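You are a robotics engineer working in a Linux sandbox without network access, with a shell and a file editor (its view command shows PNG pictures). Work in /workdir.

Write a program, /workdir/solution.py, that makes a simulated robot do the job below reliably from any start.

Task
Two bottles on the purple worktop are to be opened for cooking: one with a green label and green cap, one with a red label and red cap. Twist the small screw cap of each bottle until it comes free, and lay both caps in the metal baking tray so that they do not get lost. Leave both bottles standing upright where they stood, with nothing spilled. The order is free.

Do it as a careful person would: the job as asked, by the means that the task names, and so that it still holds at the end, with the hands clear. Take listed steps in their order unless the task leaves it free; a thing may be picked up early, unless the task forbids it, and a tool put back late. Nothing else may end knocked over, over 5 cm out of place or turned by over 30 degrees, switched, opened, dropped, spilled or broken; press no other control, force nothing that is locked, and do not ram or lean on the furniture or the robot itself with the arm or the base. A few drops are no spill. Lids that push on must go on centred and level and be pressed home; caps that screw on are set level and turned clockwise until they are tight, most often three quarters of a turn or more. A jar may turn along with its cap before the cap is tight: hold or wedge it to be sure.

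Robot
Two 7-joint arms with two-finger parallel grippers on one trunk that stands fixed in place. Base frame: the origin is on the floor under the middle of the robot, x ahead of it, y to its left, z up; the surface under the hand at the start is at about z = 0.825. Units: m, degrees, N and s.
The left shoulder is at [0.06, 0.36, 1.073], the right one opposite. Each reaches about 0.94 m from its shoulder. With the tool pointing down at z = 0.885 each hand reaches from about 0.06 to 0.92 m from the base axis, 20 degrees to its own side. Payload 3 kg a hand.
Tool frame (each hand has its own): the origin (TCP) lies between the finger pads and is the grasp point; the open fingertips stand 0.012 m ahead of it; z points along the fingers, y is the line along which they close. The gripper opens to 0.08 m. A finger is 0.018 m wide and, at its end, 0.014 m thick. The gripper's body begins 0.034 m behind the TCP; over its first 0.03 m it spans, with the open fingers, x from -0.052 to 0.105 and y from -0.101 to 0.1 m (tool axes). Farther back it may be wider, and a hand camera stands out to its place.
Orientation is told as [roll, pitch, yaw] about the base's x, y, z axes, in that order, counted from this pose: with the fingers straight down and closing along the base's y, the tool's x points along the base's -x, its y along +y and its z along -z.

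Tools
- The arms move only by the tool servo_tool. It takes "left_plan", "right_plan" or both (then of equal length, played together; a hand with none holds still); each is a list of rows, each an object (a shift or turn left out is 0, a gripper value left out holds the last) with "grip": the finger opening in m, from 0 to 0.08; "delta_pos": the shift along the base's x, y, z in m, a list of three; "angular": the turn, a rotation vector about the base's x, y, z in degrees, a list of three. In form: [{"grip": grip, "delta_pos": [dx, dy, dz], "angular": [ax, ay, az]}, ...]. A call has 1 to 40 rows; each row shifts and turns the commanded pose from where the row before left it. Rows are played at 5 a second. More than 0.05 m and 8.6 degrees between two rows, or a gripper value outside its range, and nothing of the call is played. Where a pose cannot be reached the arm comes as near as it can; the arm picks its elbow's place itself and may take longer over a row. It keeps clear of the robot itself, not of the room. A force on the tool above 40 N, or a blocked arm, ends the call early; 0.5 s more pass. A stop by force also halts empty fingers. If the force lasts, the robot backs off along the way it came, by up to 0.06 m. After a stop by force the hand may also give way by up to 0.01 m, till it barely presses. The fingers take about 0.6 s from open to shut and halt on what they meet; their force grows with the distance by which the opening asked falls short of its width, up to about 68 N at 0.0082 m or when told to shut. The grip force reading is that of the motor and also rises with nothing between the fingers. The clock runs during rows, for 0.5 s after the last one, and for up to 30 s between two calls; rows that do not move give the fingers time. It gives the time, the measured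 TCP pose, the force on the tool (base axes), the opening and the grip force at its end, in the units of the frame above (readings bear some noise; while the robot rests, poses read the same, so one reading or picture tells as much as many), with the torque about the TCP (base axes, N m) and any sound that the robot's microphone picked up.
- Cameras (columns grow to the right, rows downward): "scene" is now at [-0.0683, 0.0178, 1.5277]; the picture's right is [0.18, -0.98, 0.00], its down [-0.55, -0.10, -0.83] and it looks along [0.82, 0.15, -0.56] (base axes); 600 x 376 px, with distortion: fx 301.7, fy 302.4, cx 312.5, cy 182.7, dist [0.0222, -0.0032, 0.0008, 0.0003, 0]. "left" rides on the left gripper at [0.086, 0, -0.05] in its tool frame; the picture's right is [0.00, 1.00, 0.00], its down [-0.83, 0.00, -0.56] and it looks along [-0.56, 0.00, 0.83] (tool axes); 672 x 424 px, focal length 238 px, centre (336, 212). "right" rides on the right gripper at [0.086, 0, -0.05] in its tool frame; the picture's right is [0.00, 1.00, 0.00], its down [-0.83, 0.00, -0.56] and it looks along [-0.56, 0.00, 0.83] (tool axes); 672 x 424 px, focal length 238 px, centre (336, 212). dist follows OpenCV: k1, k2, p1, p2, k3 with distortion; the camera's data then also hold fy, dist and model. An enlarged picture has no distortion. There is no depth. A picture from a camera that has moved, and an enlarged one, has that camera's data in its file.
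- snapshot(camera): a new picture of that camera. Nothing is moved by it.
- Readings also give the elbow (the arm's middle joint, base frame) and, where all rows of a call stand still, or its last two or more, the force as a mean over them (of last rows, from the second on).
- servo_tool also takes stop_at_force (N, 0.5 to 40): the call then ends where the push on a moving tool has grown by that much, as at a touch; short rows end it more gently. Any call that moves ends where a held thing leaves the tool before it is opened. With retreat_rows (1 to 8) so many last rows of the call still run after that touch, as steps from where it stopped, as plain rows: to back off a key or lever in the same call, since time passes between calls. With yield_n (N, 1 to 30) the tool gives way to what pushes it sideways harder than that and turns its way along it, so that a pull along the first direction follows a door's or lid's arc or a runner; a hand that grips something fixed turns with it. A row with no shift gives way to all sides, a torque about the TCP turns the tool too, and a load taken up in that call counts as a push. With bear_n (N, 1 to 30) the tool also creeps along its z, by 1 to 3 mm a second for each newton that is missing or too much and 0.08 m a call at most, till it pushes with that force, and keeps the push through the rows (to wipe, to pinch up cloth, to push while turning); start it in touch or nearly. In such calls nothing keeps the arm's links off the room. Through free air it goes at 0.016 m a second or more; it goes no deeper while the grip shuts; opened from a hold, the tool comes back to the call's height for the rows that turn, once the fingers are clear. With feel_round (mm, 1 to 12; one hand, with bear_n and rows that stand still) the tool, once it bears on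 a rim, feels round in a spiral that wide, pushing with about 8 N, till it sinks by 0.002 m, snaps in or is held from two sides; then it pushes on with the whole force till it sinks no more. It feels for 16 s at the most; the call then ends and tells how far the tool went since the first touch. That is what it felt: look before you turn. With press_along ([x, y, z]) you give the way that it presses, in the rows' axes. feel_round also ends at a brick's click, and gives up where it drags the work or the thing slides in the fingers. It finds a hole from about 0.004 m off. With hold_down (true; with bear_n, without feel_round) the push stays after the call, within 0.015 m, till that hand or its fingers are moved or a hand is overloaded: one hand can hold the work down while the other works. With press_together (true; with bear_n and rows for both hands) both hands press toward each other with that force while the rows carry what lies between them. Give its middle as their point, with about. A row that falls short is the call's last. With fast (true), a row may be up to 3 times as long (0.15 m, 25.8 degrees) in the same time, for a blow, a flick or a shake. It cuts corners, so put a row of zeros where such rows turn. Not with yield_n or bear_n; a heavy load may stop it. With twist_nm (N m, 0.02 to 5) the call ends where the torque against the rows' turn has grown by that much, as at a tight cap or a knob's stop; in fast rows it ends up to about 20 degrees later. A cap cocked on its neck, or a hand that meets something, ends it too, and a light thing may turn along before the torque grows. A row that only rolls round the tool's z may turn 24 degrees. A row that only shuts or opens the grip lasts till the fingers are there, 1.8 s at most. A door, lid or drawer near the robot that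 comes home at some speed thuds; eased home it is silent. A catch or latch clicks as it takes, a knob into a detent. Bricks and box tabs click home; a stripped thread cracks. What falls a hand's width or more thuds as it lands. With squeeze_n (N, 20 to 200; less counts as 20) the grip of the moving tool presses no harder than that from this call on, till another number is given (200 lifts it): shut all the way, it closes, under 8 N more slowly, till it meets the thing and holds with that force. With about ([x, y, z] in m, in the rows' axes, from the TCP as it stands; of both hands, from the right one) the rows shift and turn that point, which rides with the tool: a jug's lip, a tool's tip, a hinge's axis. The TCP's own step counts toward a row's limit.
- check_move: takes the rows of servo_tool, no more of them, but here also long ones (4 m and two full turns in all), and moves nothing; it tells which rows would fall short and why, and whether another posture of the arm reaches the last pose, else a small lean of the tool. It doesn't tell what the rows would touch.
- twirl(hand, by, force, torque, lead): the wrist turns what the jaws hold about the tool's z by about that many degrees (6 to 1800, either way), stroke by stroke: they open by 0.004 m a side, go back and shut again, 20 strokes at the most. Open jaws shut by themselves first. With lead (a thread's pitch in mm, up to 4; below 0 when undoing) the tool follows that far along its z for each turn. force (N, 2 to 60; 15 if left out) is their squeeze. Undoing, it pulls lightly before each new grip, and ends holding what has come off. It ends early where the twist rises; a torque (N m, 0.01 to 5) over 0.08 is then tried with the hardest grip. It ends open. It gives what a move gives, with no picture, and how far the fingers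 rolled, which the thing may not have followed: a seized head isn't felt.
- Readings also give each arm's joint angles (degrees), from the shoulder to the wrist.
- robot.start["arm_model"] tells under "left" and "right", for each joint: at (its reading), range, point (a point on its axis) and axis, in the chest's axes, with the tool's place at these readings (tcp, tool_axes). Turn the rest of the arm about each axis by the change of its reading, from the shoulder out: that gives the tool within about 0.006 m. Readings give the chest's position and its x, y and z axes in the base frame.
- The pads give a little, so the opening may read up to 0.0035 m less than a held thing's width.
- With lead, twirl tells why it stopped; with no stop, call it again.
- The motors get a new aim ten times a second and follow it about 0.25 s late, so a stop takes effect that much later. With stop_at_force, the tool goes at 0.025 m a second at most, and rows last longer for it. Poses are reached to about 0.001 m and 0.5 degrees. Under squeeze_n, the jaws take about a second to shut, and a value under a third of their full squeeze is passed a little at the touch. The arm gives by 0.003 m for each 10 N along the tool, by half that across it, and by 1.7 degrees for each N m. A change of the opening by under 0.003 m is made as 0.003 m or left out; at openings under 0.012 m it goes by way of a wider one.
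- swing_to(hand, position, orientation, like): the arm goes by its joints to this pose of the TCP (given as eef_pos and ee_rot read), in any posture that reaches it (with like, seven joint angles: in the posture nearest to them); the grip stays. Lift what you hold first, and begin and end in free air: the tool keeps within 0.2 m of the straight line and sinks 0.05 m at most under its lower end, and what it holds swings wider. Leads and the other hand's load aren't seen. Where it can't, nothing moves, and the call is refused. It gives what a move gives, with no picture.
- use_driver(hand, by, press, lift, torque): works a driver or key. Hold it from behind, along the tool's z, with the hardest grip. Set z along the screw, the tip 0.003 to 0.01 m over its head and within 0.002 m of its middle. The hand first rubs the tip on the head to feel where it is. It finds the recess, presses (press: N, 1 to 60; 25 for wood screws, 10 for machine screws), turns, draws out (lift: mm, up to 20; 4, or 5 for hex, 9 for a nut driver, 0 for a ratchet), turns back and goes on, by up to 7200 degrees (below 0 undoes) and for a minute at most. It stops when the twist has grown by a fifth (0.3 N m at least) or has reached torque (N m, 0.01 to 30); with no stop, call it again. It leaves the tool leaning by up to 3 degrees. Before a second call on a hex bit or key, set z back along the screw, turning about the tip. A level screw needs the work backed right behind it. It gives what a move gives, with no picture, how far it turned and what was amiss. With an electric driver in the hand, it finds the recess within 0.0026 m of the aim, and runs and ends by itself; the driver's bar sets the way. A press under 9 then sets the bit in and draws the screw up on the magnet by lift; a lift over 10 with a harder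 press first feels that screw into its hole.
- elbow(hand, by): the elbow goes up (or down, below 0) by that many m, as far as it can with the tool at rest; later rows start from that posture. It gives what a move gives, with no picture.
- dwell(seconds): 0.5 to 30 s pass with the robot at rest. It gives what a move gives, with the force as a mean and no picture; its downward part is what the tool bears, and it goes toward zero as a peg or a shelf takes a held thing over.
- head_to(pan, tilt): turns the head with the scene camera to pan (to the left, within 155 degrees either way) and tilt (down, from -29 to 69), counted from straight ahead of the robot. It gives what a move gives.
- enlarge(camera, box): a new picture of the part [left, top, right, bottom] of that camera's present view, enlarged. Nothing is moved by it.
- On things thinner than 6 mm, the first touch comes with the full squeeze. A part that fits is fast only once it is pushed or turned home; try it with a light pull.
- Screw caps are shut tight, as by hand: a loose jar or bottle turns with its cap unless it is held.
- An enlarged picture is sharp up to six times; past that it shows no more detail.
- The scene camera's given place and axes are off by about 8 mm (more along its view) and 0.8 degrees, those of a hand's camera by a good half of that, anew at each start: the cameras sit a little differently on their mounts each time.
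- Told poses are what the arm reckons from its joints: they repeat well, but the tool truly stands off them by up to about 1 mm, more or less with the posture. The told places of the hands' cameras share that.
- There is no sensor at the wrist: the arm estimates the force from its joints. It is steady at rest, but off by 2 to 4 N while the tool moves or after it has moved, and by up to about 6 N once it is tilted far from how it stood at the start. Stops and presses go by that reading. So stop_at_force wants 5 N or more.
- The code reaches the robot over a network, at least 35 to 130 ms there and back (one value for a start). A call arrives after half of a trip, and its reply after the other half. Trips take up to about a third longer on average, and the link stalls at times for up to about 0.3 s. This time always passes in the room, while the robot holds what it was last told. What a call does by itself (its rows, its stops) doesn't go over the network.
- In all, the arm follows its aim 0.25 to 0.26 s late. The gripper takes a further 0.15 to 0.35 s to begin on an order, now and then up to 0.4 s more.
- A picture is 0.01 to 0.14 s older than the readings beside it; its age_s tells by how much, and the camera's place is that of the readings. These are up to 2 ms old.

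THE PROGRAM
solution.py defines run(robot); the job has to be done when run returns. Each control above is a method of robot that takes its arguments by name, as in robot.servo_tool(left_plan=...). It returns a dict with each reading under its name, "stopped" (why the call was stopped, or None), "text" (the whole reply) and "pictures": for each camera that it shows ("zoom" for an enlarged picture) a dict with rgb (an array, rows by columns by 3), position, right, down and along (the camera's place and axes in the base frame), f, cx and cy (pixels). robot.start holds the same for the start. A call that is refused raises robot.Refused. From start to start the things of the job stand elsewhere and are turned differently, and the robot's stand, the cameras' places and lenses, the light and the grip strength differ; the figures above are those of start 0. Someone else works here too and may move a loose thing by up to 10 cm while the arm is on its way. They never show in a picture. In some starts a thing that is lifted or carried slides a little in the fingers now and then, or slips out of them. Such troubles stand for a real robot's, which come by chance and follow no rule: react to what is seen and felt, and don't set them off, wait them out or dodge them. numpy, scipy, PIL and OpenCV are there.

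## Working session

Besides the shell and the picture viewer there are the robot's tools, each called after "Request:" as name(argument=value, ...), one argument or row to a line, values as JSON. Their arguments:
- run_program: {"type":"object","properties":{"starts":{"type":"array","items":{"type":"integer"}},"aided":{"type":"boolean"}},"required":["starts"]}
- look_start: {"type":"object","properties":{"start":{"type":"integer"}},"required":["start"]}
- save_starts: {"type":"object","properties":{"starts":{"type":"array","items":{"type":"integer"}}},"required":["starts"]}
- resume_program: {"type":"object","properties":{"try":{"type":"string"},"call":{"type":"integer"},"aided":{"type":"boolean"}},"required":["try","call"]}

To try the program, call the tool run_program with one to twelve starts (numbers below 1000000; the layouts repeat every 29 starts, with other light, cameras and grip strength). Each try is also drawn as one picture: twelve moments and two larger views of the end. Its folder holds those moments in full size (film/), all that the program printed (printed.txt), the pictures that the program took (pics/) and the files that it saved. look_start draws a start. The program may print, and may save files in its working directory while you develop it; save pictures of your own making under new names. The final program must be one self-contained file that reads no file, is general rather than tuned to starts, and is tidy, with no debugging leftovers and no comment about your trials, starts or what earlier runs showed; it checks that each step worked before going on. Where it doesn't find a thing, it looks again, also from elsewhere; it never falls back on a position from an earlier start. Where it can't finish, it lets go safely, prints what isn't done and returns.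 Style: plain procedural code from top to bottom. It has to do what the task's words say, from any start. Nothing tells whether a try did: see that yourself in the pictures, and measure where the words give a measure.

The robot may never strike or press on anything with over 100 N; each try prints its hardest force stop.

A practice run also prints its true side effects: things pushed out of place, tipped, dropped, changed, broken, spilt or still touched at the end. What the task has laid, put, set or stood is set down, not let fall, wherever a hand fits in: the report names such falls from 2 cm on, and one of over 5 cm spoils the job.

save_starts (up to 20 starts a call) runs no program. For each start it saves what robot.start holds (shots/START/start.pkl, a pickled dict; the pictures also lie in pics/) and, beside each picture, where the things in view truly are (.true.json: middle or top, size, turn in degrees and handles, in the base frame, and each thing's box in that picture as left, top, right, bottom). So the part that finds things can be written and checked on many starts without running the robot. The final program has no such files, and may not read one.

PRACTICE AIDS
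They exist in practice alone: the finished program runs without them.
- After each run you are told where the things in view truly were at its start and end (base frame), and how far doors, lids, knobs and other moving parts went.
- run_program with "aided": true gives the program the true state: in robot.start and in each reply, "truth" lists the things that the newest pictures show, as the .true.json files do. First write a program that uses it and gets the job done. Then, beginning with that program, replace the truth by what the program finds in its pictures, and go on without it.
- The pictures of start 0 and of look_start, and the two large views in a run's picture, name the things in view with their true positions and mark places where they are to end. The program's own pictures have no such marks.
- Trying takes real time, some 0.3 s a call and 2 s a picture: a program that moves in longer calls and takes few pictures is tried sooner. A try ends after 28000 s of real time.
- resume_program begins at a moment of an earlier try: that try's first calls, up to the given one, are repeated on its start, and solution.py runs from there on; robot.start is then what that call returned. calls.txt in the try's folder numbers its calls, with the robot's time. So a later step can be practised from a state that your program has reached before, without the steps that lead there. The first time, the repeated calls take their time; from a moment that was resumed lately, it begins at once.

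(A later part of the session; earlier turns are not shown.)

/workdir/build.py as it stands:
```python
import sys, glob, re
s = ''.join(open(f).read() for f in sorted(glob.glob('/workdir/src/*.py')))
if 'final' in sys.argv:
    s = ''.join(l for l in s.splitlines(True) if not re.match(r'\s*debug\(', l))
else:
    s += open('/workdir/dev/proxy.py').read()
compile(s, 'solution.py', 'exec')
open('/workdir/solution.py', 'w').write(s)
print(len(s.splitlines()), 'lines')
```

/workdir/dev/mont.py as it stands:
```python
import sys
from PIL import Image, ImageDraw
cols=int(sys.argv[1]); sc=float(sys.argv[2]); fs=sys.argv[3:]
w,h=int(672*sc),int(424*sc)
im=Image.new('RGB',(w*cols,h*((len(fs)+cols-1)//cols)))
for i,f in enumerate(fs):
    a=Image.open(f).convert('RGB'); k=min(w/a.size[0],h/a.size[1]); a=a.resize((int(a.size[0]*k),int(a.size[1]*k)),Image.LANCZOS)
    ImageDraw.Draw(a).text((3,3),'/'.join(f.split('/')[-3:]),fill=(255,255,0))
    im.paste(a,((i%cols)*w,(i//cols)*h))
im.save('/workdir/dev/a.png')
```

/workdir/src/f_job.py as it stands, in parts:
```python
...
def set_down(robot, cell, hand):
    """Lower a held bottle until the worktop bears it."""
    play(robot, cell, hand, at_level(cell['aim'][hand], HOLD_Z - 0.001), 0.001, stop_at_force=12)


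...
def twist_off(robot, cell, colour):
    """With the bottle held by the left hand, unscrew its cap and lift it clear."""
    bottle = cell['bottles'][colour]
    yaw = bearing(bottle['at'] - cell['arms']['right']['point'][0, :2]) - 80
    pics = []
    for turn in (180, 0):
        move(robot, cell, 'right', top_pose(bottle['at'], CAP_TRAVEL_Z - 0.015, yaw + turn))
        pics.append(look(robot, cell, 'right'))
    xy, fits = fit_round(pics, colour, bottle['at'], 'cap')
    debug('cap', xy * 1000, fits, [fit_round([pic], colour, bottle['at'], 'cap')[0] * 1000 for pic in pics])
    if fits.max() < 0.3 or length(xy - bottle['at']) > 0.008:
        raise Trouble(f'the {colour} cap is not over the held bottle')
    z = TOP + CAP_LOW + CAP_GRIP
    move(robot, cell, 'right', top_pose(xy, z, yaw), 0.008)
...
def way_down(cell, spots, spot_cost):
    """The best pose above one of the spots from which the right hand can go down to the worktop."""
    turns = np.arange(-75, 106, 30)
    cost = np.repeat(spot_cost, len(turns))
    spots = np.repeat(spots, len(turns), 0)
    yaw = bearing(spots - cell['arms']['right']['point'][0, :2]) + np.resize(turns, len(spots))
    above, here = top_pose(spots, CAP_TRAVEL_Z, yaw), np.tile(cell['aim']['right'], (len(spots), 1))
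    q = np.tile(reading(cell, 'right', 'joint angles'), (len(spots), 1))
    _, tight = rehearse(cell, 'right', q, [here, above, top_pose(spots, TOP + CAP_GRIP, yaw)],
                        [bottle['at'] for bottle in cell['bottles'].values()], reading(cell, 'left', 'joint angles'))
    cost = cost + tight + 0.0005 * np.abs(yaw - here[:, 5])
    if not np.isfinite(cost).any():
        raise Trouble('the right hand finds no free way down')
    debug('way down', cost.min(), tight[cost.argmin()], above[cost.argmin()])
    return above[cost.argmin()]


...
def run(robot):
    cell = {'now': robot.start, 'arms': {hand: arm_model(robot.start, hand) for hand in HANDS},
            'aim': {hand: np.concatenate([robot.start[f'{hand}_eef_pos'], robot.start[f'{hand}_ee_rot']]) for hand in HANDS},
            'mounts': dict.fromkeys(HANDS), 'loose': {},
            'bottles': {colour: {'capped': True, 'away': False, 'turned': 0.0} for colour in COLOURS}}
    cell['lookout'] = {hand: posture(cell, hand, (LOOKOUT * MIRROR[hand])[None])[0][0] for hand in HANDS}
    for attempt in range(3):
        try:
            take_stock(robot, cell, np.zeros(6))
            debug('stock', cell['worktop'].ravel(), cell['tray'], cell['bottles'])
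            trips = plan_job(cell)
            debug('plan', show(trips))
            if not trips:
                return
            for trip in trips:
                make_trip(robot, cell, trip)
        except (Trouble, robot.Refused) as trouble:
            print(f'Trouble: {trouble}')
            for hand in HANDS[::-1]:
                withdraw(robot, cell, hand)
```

View /workdir/runs/006_start22/film.png

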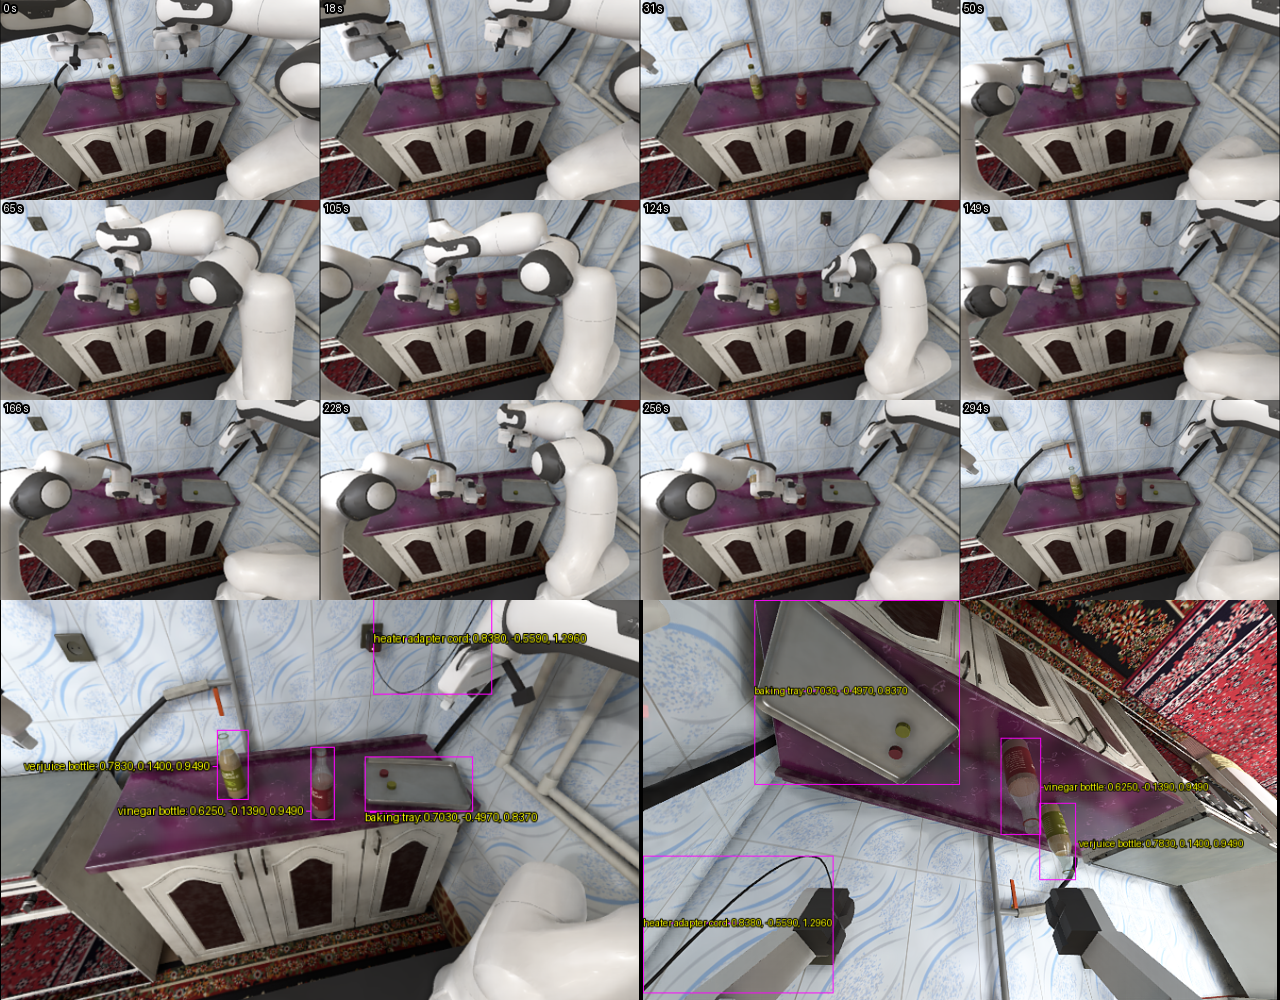

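```bash
cd /workdir && ls -l --time-style=full-iso runs/006_start22 runs/006_start22/pics/*.png | awk '{print $7,$9}' | head -70; ls -ld --time-style=full-iso runs/005*; cd runs/006_start22/pics; python3 /workdir/dev/mont.py 3 0.75 029_left.png 034_left.png 036_left.png 043_right.png 045_right.png 054_right.png 056_right.png 061_right.png 065_right.png 091_right.png 094_right.png 111_right.png 2>&1 | tail -1; ls
```

```text
00:00:00.000000000 runs/006_start22/pics/000_left.png
00:00:00.000000000 runs/006_start22/pics/000_right.png
00:00:00.000000000 runs/006_start22/pics/000_scene.png
00:00:00.000000000 runs/006_start22/pics/002_left.png
00:00:00.000000000 runs/006_start22/pics/005_right.png
00:00:00.000000000 runs/006_start22/pics/007_left.png
00:00:00.000000000 runs/006_start22/pics/010_right.png
00:00:00.000000000 runs/006_start22/pics/012_left.png
00:00:00.000000000 runs/006_start22/pics/015_right.png
00:00:00.000000000 runs/006_start22/pics/017_left.png
00:00:00.000000000 runs/006_start22/pics/020_right.png
00:00:00.000000000 runs/006_start22/pics/022_left.png
00:00:00.000000000 runs/006_start22/pics/025_right.png
00:00:00.000000000 runs/006_start22/pics/029_left.png
00:00:00.000000000 runs/006_start22/pics/030_right.png
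00:00:00.000000000 runs/006_start22/pics/032_left.png
00:00:00.000000000 runs/006_start22/pics/033_right.png
00:00:00.000000000 runs/006_start22/pics/035_left.png
00:00:00.000000000 runs/006_start22/pics/036_right.png
00:00:00.000000000 runs/006_start22/pics/039_left.png
00:00:00.000000000 runs/006_start22/pics/041_left.png
00:00:00.000000000 runs/006_start22/pics/043_left.png
00:00:00.000000000 runs/006_start22/pics/046_right.png
00:00:00.000000000 runs/006_start22/pics/053_right.png
00:00:00.000000000 runs/006_start22/pics/056_right.png
00:00:00.000000000 runs/006_start22/pics/068_right.png
00:00:00.000000000 runs/006_start22/pics/070_right.png
00:00:00.000000000 runs/006_start22/pics/076_right.png
00:00:00.000000000 runs/006_start22/pics/081_right.png
00:00:00.000000000 runs/006_start22/pics/095_left.png
00:00:00.000000000 runs/006_start22/pics/096_right.png
00:00:00.000000000 runs/006_start22/pics/098_left.png
00:00:00.000000000 runs/006_start22/pics/099_right.png
00:00:00.000000000 runs/006_start22/pics/101_left.png
00:00:00.000000000 runs/006_start22/pics/102_right.png
00:00:00.000000000 runs/006_start22/pics/104_left.png
00:00:00.000000000 runs/006_start22/pics/107_left.png
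00:00:00.000000000 runs/006_start22/pics/109_left.png
00:00:00.000000000 runs/006_start22/pics/112_right.png
00:00:00.000000000 runs/006_start22/pics/115_right.png
00:00:00.000000000 runs/006_start22/pics/127_right.png
00:00:00.000000000 runs/006_start22/pics/129_right.png
00:00:00.000000000 runs/006_start22/pics/135_right.png
00:00:00.000000000 runs/006_start22/pics/146_left.png
00:00:00.000000000 runs/006_start22/pics/148_right.png
00:00:00.000000000 runs/006_start22/pics/151_left.png
00:00:00.000000000 runs/006_start22/pics/153_right.png
00:00:00.000000000 runs/006_start22/pics/155_left.png
00:00:00.000000000 runs/006_start22/pics/157_right.png
00:00:00.000000000 runs/006_start22/pics/159_left.png
00:00:00.000000000 runs/006_start22/pics/162_right.png
00:00:00.000000000 runs/006_start22/pics/164_left.png
00:00:00.000000000 runs/006_start22/pics/166_right.png
 
 
 
00:00:00.000000000 calls.txt
00:06:11.395530883 film
00:00:00.000000000 film.png
00:05:26.195855246 pics
00:05:27.815529045 printed.txt
23:37:22.182073756 solution.py
drwxr-xr-x 4 agent agent 4096 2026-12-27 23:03:00.979371010 +0000 runs/005_start0
drwxr-xr-x 4 agent agent 4096 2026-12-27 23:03:56.471373350 +0000 runs/005_start1
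drwxr-xr-x 4 agent agent 4096 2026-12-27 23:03:03.383371111 +0000 runs/005_start11
drwxr-xr-x 4 agent agent 4096 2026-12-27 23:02:58.163370891 +0000 runs/005_start15
drwxr-xr-x 4 agent agent 4096 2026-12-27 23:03:51.999373162 +0000 runs/005_start23
drwxr-xr-x 4 agent agent 4096 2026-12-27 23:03:54.779373279 +0000 runs/005_start26
drwxr-xr-x 4 agent agent 4096 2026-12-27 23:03:47.223372960 +0000 runs/005_start3
drwxr-xr-x 4 agent agent 4096 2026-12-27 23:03:00.583370993 +0000 runs/005_start8
FileNotFoundError: [Errno 2] No such file or directory: '034_left.png'
000_left.json
000_left.png
000_right.json
000_right.png
000_scene.json
000_scene.png
002_left.json
002_left.png
005_right.json
005_right.png
007_left.json
007_left.png
010_right.json
010_right.png
012_left.json
012_left.png
015_right.json
015_right.png
017_left.json
017_left.png
020_right.json
020_right.png
022_left.json
022_left.png
025_right.json
025_right.png
029_left.json
029_left.png
030_right.json
030_right.png
032_left.json
032_left.png
033_right.json
033_right.png
035_left.json
035_left.png
036_right.json
036_right.png
039_left.json
039_left.png
041_left.json
041_left.png
043_left.json
043_left.png
046_right.json
046_right.png
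053_right.json
053_right.png
056_right.json
056_right.png
068_right.json
068_right.png
070_right.json
070_right.png
076_right.json
076_right.png
081_right.json
081_right.png
095_left.json
095_left.png
096_right.json
096_right.png
098_left.json
098_left.png
099_right.json
099_right.png
101_left.json
101_left.png
102_right.json
102_right.png
104_left.json
104_left.png
107_left.json
107_left.png
109_left.json
109_left.png
112_right.json
112_right.png
115_right.json
115_right.png
127_right.json
127_right.png
129_right.json
129_right.png
135_right.json
135_right.png
146_left.json
146_left.png
148_right.json
148_right.png
151_left.json
151_left.png
153_right.json
153_right.png
155_left.json
155_left.png
157_right.json
157_right.png
159_left.json
159_left.png
162_right.json
162_right.png
164_left.json
164_left.png
166_right.json
166_right.png
```

```bash
cd /workdir/runs/006_start22/pics; python3 /workdir/dev/mont.py 3 0.8 035_left.png 041_left.png 043_left.png 053_right.png 056_right.png 068_right.png 070_right.png 076_right.png 081_right.png 112_right.png 115_right.png 135_right.png; head -50 ../calls.txt | tr '\n' ';'
```

```text
1 2.5 s servo_tool;2 2.6 s snapshot;3 5.1 s servo_tool;4 5.2 s snapshot;5 8.1 s servo_tool;6 8.2 s snapshot;7 11.1 s servo_tool;8 11.2 s snapshot;9 14.5 s servo_tool;10 14.6 s snapshot;11 17.9 s servo_tool;12 18.0 s snapshot;13 21.3 s servo_tool;14 21.4 s snapshot;15 24.7 s servo_tool;16 24.8 s snapshot;17 27.7 s servo_tool;18 27.8 s snapshot;19 30.7 s servo_tool;20 30.8 s snapshot;21 38.2 s swing_to;22 39.3 s servo_tool;23 39.4 s snapshot;24 39.4 s snapshot;25 41.1 s servo_tool;26 41.1 s snapshot;27 41.2 s snapshot;28 43.0 s servo_tool;29 43.1 s snapshot;30 43.1 s snapshot;31 44.8 s servo_tool;32 44.9 s snapshot;33 46.4 s servo_tool;34 46.5 s snapshot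;35 48.0 s servo_tool;36 48.1 s snapshot;37 49.9 s servo_tool;38 49.9 s snapshot;39 51.5 s servo_tool;40 55.4 s servo_tool;41 59.0 s servo_tool;42 64.5 s servo_tool;43 64.5 s snapshot;44 72.1 s servo_tool;45 72.2 s snapshot;46 74.6 s servo_tool;47 77.7 s servo_tool;48 80.9 s servo_tool;49 104.7 s twirl;50 105.8 s servo_tool;
```

View /workdir/dev/a.png

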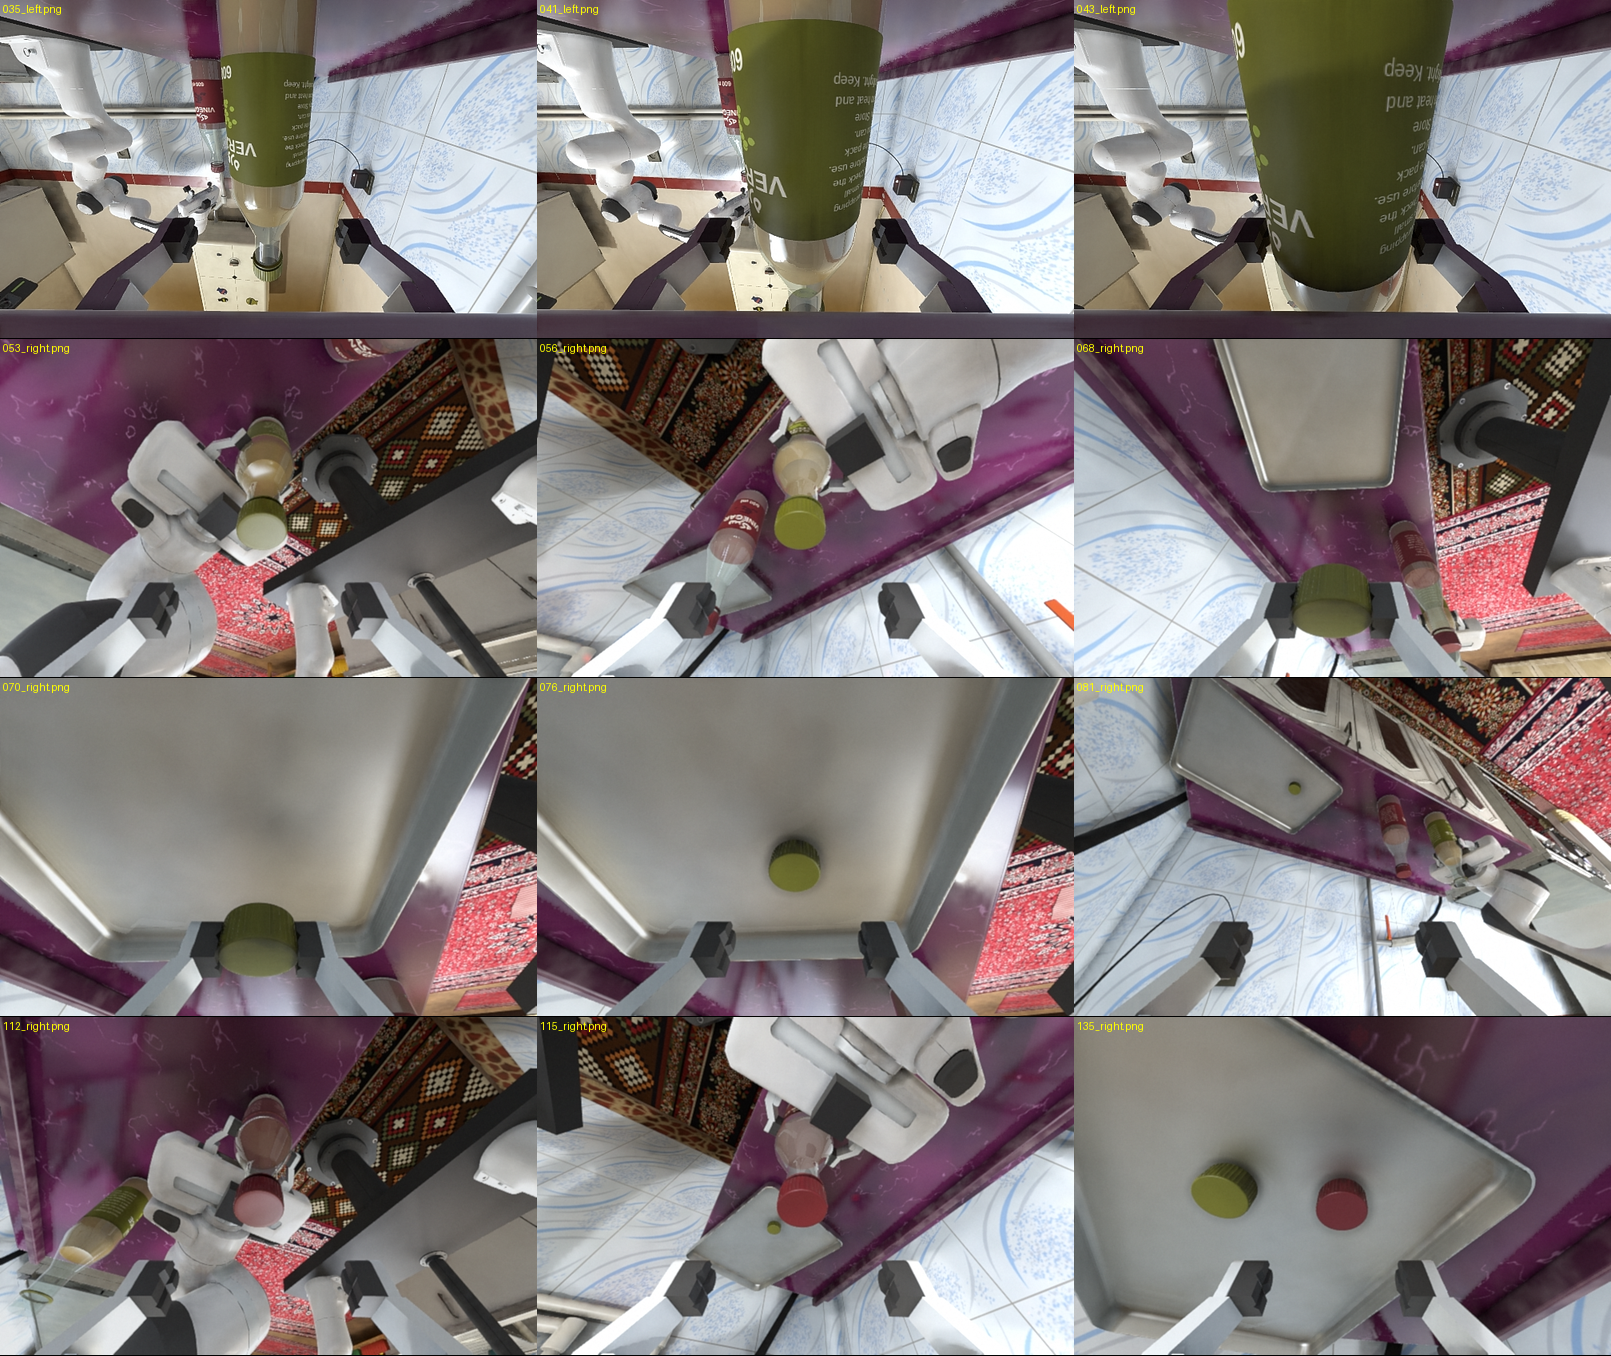

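```bash
cd /workdir && python3 - <<'EOF'
p='/workdir/src/f_job.py'; s=open(p).read()
s=s.replace("for turn in (180, 0):","for turn in (80, 0):")
s=s.replace("turns = np.arange(-75, 106, 30)","turns = np.arange(-60, 181, 30)").replace("0.0005 * np.abs(yaw - here[:, 5])","0.001 * np.abs(yaw - here[:, 5])")
s=s.replace("HOLD_Z - 0.001), 0.001,","HOLD_Z - 0.002), 0.0012,")
s=s.replace("for attempt in range(3):","for attempt in range(4):")
open(p,'w').write(s)
EOF
python3 build.py
```

```text
889 lines
```

Request:
run_program(
  starts=[0,1,7,10,11,14,17,18,19,23,24,26],
  aided=true,
)

```text
start 0: the program ran to its end; ended at 286 s after 146 calls; force stops 0; side effects: none; picture: runs/007_start0/film.png
truly, at the start (base frame, m): verjuice bottle middle [0.63, 0.381, 0.949], turned -153.0 degrees; baking tray middle [0.663, -0.138, 0.837], turned 170.0 degrees; vinegar bottle middle [0.813, 0.086, 0.949], turned 74.0 degrees; lid middle [0.63, 0.381, 1.068], turned -153.0 degrees; lid middle [0.813, 0.086, 1.068], turned 74.0 degrees
truly, at the end (base frame, m): verjuice bottle middle [0.63, 0.381, 0.949], turned -151.0 degrees; baking tray middle [0.663, -0.137, 0.837], turned 170.0 degrees; vinegar bottle middle [0.813, 0.086, 0.949], turned 74.0 degrees; heater adapter cord middle [0.788, -0.559, 1.296]
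truly, parts that move: oven knob turns from 0 (shut) to 210 (open) degrees: 0 at the start, 0 to 0 on the way, 0 at the end; front right burner knob turns from 0 (shut) to 160 (open) degrees: 0 at the start, 0 to 0 on the way, 0 at the end; middle corner cupboard door turns from 0 (shut) to 100 (open) degrees: 0 at the start, 0 to 0 on the way, 0 at the end; cooker gas valve turns from 0 (shut) to 90 (open) degrees: 0 at the start, 0 to 0 on the way, 0 at the end
01, 0.12, 0.0] w 0.0605 0.1 q [-21, 50, 54, 93, -46, 61, -125]
114 pic right lay_cap
115 t=225.6 withdraw>grip servo R [0.6948, -0.1092, 0.8946] [-0.3, 0.0, 171.5] F [-0.2, -0.1, 0.4] M [-0.03, 0.12, 0.03] w 0.08 0.1 q [-21, 50, 54, 93, -45, 61, -125]
116 t=228.2 withdraw servo R [0.6946, -0.1095, 1.1445] [-0.3, -0.1, 171.5] F [-0.6, -0.3, -0.4] M [0.08, -0.05, -0.09] w 0.08 0.1 q [-21, 38, 63, 74, -33, 87, -133]
117 t=234.9 withdraw servo R [0.4394, -0.4003, 1.2789] [0.0, -18.2, 28.1] F [-0.7, 1.0, -1.9] M [-0.09, 0.09, -0.02] w 0.08 0.1 q [-68, -52, 32, 126, 42, 94, -68]
118 pic right carry>watch
   # watch green None
   # watch red None
119 t=236.5 carry servo L [0.5536, 0.0991, 0.97] [-0.3, -78.2, -60.0] F [-0.1, -1.5, -7.3] M [0.04, -0.09, 0.21] w 0.0641 50.0 q [1, 7, 16, 142, 127, 56, -156]
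      TRUTH vinegar bottle [0.556, 0.095, 0.963] yaw 52.0 tilt 0
120 t=241.3 carry servo L [0.8091, 0.0889, 0.9696] [-0.4, -77.9, -37.9] F [-1.8, -0.4, -7.2] M [-0.09, -0.12, 0.34] w 0.0641 50.3 q [9, 39, 11, 91, 141, 30, -156]
      TRUTH vinegar bottle [0.813, 0.086, 0.963] yaw 73.0 tilt 0
121 t=244.4 carry>set_down servo L [0.8091, 0.0886, 0.956] [-0.3, -78.0, -38.1] F [-1.4, -1.1, -5.9] M [0.0, -0.17, 0.25] w 0.0641 50.1 q [8, 40, 12, 91, 141, 31, -158]
      TRUTH vinegar bottle [0.813, 0.086, 0.949] yaw 74.0 tilt 0
122 t=245.4 withdraw>set_down servo L [0.8091, 0.0886, 0.956] [-0.2, -78.0, -38.1] F [-1.4, -1.0, -5.4] M [-0.01, -0.18, 0.25] w 0.0641 50.0 q [8, 40, 12, 91, 141, 31, -158]
123 t=246.7 withdraw>grip servo L [0.8091, 0.0886, 0.9561] [-0.2, -78.1, -38.1] F [-1.4, -0.9, -0.5] M [0.04, -0.2, 0.19] w 0.08 0.0 q [8, 40, 12, 91, 141, 31, -158]
124 t=249.7 withdraw servo L [0.7461, 0.1384, 0.9564] [-0.1, -78.1, -38.2] F [-0.2, -0.4, -0.4] M [0.01, -0.15, 0.26] w 0.08 0.1 q [4, 29, 11, 110, 143, 39, -160]
125 t=252.4 withdraw servo L [0.7461, 0.1383, 1.2427] [-0.2, -78.0, -38.1] F [-0.5, -0.8, 0.5] M [0.15, -0.07, 0.33] w 0.08 0.1 q [5, 8, 14, 102, 109, 19, -116]
126 t=255.6 withdraw>swing swing L [0.4398, 0.4008, 1.28] [0.1, -18.1, -28.2] F [0.4, 1.0, 0.5] M [-0.1, 0.05, 0.05] w 0.08 0.0 q [1, -40, -8, 129, 5, 76, -35]
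   # stock [ 0.495 -0.685  0.945  0.545] [  0.675  -0.139 171.   ] {'green': {'capped': False, 'away': False, 'turned': np.float64(0.0), 'at': array([0.63 , 0.381]), 'home': array([0.63 , 0.381])}, 'red': {'capped': False, 'away': False, 'turned': np.float64(0.0), 'at': array([0.813, 0.087]), 'home': array([0.813, 0.087])}}
   # plan 0.0

start 1: the program ran to its end; ended at 259 s after 138 calls; force stops 0; side effects: none; picture: runs/007_start1/film.png
truly, at the start (base frame, m): verjuice bottle middle [0.827, 0.279, 0.949], turned -41.0 degrees; baking tray middle [0.688, -0.414, 0.837], turned 54.0 degrees; vinegar bottle middle [0.547, 0.102, 0.949], turned -120.0 degrees; lid middle [0.547, 0.102, 1.068], turned -120.0 degrees; lid middle [0.827, 0.279, 1.068], turned -41.0 degrees
truly, at the end (base frame, m): verjuice bottle middle [0.826, 0.264, 0.949], turned -38.0 degrees; baking tray middle [0.688, -0.415, 0.837], turned 54.0 degrees; vinegar bottle middle [0.546, 0.102, 0.949], turned -120.0 degrees; heater adapter cord middle [0.788, -0.509, 1.296]
truly, parts that move: cooker gas valve turns from 0 (shut) to 90 (open) degrees: 0 at the start, 0 to 0 on the way, 0 at the end
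  TRUTH lid [0.67, -0.361, 0.848] yaw 72.0 tilt 0
107 t=202.2 lay_cap servo R [0.6697, -0.3603, 0.8416] [0.1, 0.0, 150.1] F [-0.4, 0.7, 1.5] M [-0.35, -0.04, 0.14] w 0.0323 38.5 q [-48, 44, 51, 111, -47, 48, -121] STOP: stopped in row 14 (right hand): the force on the tool changed by as much as was asked; the commanded pose now lies on the row's line, as far along as the tool got
      TRUTH lid [0.67, -0.362, 0.837] yaw 72.0 tilt 0
      TRUTH lid [0.719, -0.311, 0.837] yaw 171.0 tilt 0
108 t=203.8 lay_cap>grip servo R [0.6698, -0.3603, 0.8416] [0.1, 0.0, 150.1] F [-0.5, 0.9, 1.1] M [-0.36, -0.05, 0.14] w 0.0605 0.1 q [-48, 44, 51, 111, -47, 48, -121]
109 t=205.6 lay_cap servo R [0.6704, -0.3595, 0.8946] [0.0, 0.0, 150.1] F [-0.3, 1.0, 0.1] M [-0.35, -0.03, 0.14] w 0.0605 0.1 q [-51, 39, 56, 112, -41, 52, -124]
110 pic right lay_cap
111 t=207.3 withdraw>grip servo R [0.6704, -0.3595, 0.8946] [0.0, 0.0, 150.1] F [-0.3, 0.9, 0.1] M [-0.35, -0.04, 0.14] w 0.0801 0.0 q [-51, 39, 56, 112, -41, 52, -124]
112 t=209.9 withdraw servo R [0.6698, -0.3594, 1.1449] [0.0, 0.1, 150.2] F [0.1, 0.3, -0.9] M [-0.21, 0.12, -0.03] w 0.0801 0.0 q [-62, 23, 73, 96, -22, 78, -136]
113 t=215.9 withdraw servo R [0.4401, -0.3996, 1.2795] [0.0, -18.1, 28.1] F [1.6, 2.7, -0.3] M [-0.43, 0.28, -0.16] w 0.0801 0.0 q [-76, -56, 34, 125, 47, 99, -72]
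114 t=217.1 withdraw>set_down servo L [0.5443, 0.1082, 0.9561] [-1.4, -78.1, -68.6] F [1.6, 0.3, 2.9] M [0.0, 0.1, -0.66] w 0.0638 50.0 q [1, 10, 12, 141, 113, 62, -153]
115 t=219.1 withdraw>grip servo L [0.5443, 0.1082, 0.9561] [-1.4, -78.1, -68.6] F [2.2, -0.3, -2.1] M [0.08, 0.07, -0.71] w 0.0796 0.0 q [1, 10, 12, 141, 114, 62, -153]
116 t=222.1 withdraw servo L [0.5163, 0.1829, 0.9545] [-1.3, -78.1, -68.7] F [2.4, -2.5, 0.2] M [0.21, 0.33, -0.64] w 0.0796 0.0 q [-5, 5, 7, 148, 105, 69, -154]
117 t=224.9 withdraw servo L [0.5168, 0.1832, 1.2397] [-1.4, -78.1, -68.6] F [3.9, 0.0, -1.8] M [-0.09, 0.22, -0.75] w 0.0796 0.1 q [-4, -28, 6, 141, 90, 67, -110]
118 t=227.7 withdraw>swing swing L [0.4397, 0.4001, 1.2799] [-0.2, -18.0, -27.8] F [1.6, -1.4, -0.3] M [0.07, 0.27, -0.19] w 0.0796 0.0 q [1, -40, -8, 129, 5, 76, -35]
   # stock [ 0.495 -0.64   0.95   0.595] [ 0.693 -0.418 54.   ] {'green': {'capped': False, 'away': False, 'turned': np.float64(0.0), 'at': array([0.826, 0.264]), 'home': array([0.826, 0.264])}, 'red': {'capped': False, 'away': True, 'turned': 0.0, 'at': array([0.546, 0.101]), 'home': array([0.546, 0.103])}}
   # plan 0.0

start 7: the program ran to its end; ended at 277 s after 170 calls; force stops 0; side effects: bottle tipped; bottle was pushed out of place; picture: runs/007_start7/film.png
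truly, at the start (base frame, m): verjuice bottle middle [0.63, 0.046, 0.949], turned 170.0 degrees; baking tray middle [0.765, -0.524, 0.837], turned -54.0 degrees; vinegar bottle middle [0.94, -0.171, 0.949], turned 21.0 degrees; lid middle [0.63, 0.046, 1.068], turned 170.0 degrees; heater adapter cord middle [0.888, -0.609, 1.296]; lid middle [0.94, -0.171, 1.068], turned 21.0 degrees
truly, at the end (base frame, m): verjuice bottle middle [0.63, 0.046, 0.949], turned 170.0 degrees; baking tray middle [0.765, -0.524, 0.837], turned -54.0 degrees; vinegar bottle middle [0.185, -0.231, 0.037], turned 117.0 degrees
truly, parts that move: cooker gas valve turns from 0 (shut) to 90 (open) degrees: 0 at the start, 0 to 0 on the way, 0 at the end
ottle servo L [0.6121, -0.2124, 1.2] [0.5, -78.2, -59.8] F [0.8, 3.1, 1.2] M [0.27, 0.22, -0.06] w 0.0802 0.1 q [35, 24, 17, 83, 120, 8, -129]
94 pic left take_bottle>watch
95 pic right take_bottle>watch
   # watch green [0.865 1.355]
   # watch red None
96 t=164.3 take_bottle servo L [0.6119, -0.213, 1.1063] [0.6, -78.2, -59.9] F [0.3, 2.8, 0.9] M [0.26, 0.36, 0.17] w 0.0802 0.2 q [39, 28, 10, 88, 140, 16, -148]
97 pic left take_bottle>watch
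98 pic right take_bottle>watch
   # watch green [0.95  0.767]
   # watch red None
99 t=166.3 take_bottle servo L [0.6117, -0.2127, 0.9559] [0.5, -78.2, -59.8] F [1.8, 1.7, 1.3] M [0.31, 0.37, -0.01] w 0.0802 0.1 q [40, 39, 6, 91, 152, 30, -162]
100 pic left take_bottle>watch
101 pic right take_bottle>watch
   # watch green None
   # watch red None
   # label 0.05 [ 655. -285.] [0.]
Trouble: the red bottle is not in front of the hand
102 t=167.5 withdraw servo R [0.4398, -0.4001, 1.2801] [-0.1, -18.2, 28.1] F [-1.1, -1.1, -0.6] M [0.09, -0.2, -0.07] w 0.0802 0.1 q [1, -40, -8, 129, 5, 76, -35]
103 t=170.2 withdraw servo L [0.6119, -0.2127, 1.2402] [0.2, -78.1, -59.5] F [1.2, 2.6, -2.5] M [-0.18, 0.13, -0.22] w 0.0802 0.0 q [35, 23, 19, 82, 106, 6, -114]
104 t=174.1 withdraw>swing swing L [0.44, 0.3996, 1.2798] [-0.1, -17.9, -28.0] F [0.8, -0.3, -1.1] M [0.14, 0.02, 0.11] w 0.0802 0.0 q [1, -40, -8, 129, 5, 76, -35]
Trouble: the red bottle is not seen standing
125 t=207.6 withdraw servo R [0.4399, -0.4002, 1.2796] [-0.1, -17.9, 28.0] F [-1.6, 1.6, -0.3] M [-0.24, -0.27, -0.17] w 0.0802 0.0 q [14, -42, -16, 129, -3, 76, -28]
126 t=208.5 withdraw servo L [0.44, 0.4004, 1.2798] [-0.2, -17.9, -27.9] F [-0.2, -0.4, -0.9] M [0.25, -0.02, -0.01] w 0.0802 0.1 q [14, -42, -17, 129, -3, 76, -28]
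Trouble: the red bottle is not seen standing
147 t=241.6 withdraw servo R [0.4399, -0.4008, 1.2791] [0.3, -17.8, 27.7] F [-0.7, 0.9, 0.3] M [-0.18, -0.13, -0.18] w 0.0802 0.2 q [28, -46, -25, 129, -12, 77, -20]
148 t=242.6 withdraw servo L [0.44, 0.4005, 1.2789] [-0.1, -18.0, -27.7] F [0.6, -0.2, 0.0] M [0.28, -0.02, 0.0] w 0.0802 0.1 q [28, -46, -25, 129, -12, 77, -19]
Trouble: the red bottle is not seen standing
169 t=275.9 withdraw servo R [0.4398, -0.4014, 1.2793] [0.1, -18.0, 28.0] F [-0.8, 1.0, -0.6] M [-0.14, -0.01, -0.25] w 0.0802 0.1 q [43, -52, -33, 128, -22, 80, -11]
170 t=276.9 withdraw servo L [0.4396, 0.4007, 1.2789] [0.0, -18.1, -28.1] F [1.2, 0.7, -1.3] M [0.17, 0.11, 0.06] w 0.0802 0.1 q [43, -52, -33, 128, -22, 80, -11]

start 10: the program ran to its end; ended at 397 s after 238 calls; force stops 0; side effects: none; picture: runs/007_start10/film.png
truly, at the start (base frame, m): verjuice bottle middle [0.86, 0.351, 0.949], turned 137.0 degrees; baking tray middle [0.811, -0.28, 0.837], turned 95.0 degrees; vinegar bottle middle [0.578, -0.008, 0.949], turned -17.0 degrees; lid middle [0.578, -0.008, 1.068], turned -17.0 degrees; lid middle [0.86, 0.351, 1.068], turned 137.0 degrees
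truly, at the end (base frame, m): verjuice bottle middle [0.859, 0.351, 0.949], turned 137.0 degrees; baking tray middle [0.811, -0.279, 0.837], turned 95.0 degrees; vinegar bottle middle [0.578, -0.008, 0.949], turned -17.0 degrees; heater adapter cord middle [0.838, -0.559, 1.296]
truly, parts that move: cooker gas valve turns from 0 (shut) to 90 (open) degrees: 0 at the start, 0 to 0 on the way, 0 at the end
ttle servo L [0.6031, -0.2224, 0.9561] [0.2, -77.9, -65.4] F [0.9, -0.7, 0.5] M [-0.13, 0.27, 0.03] w 0.0799 0.2 q [35, 40, 12, 91, 142, 30, -158]
208 pic left take_bottle
209 t=345.8 take_bottle>grip servo L [0.6034, -0.2222, 0.9564] [-0.2, -77.9, -65.1] F [1.0, 0.1, 0.9] M [-0.12, 0.29, 0.01] w 0.0635 54.8 q [35, 40, 12, 91, 142, 30, -158]
210 pic right carry>watch
   # watch green None
   # watch red None
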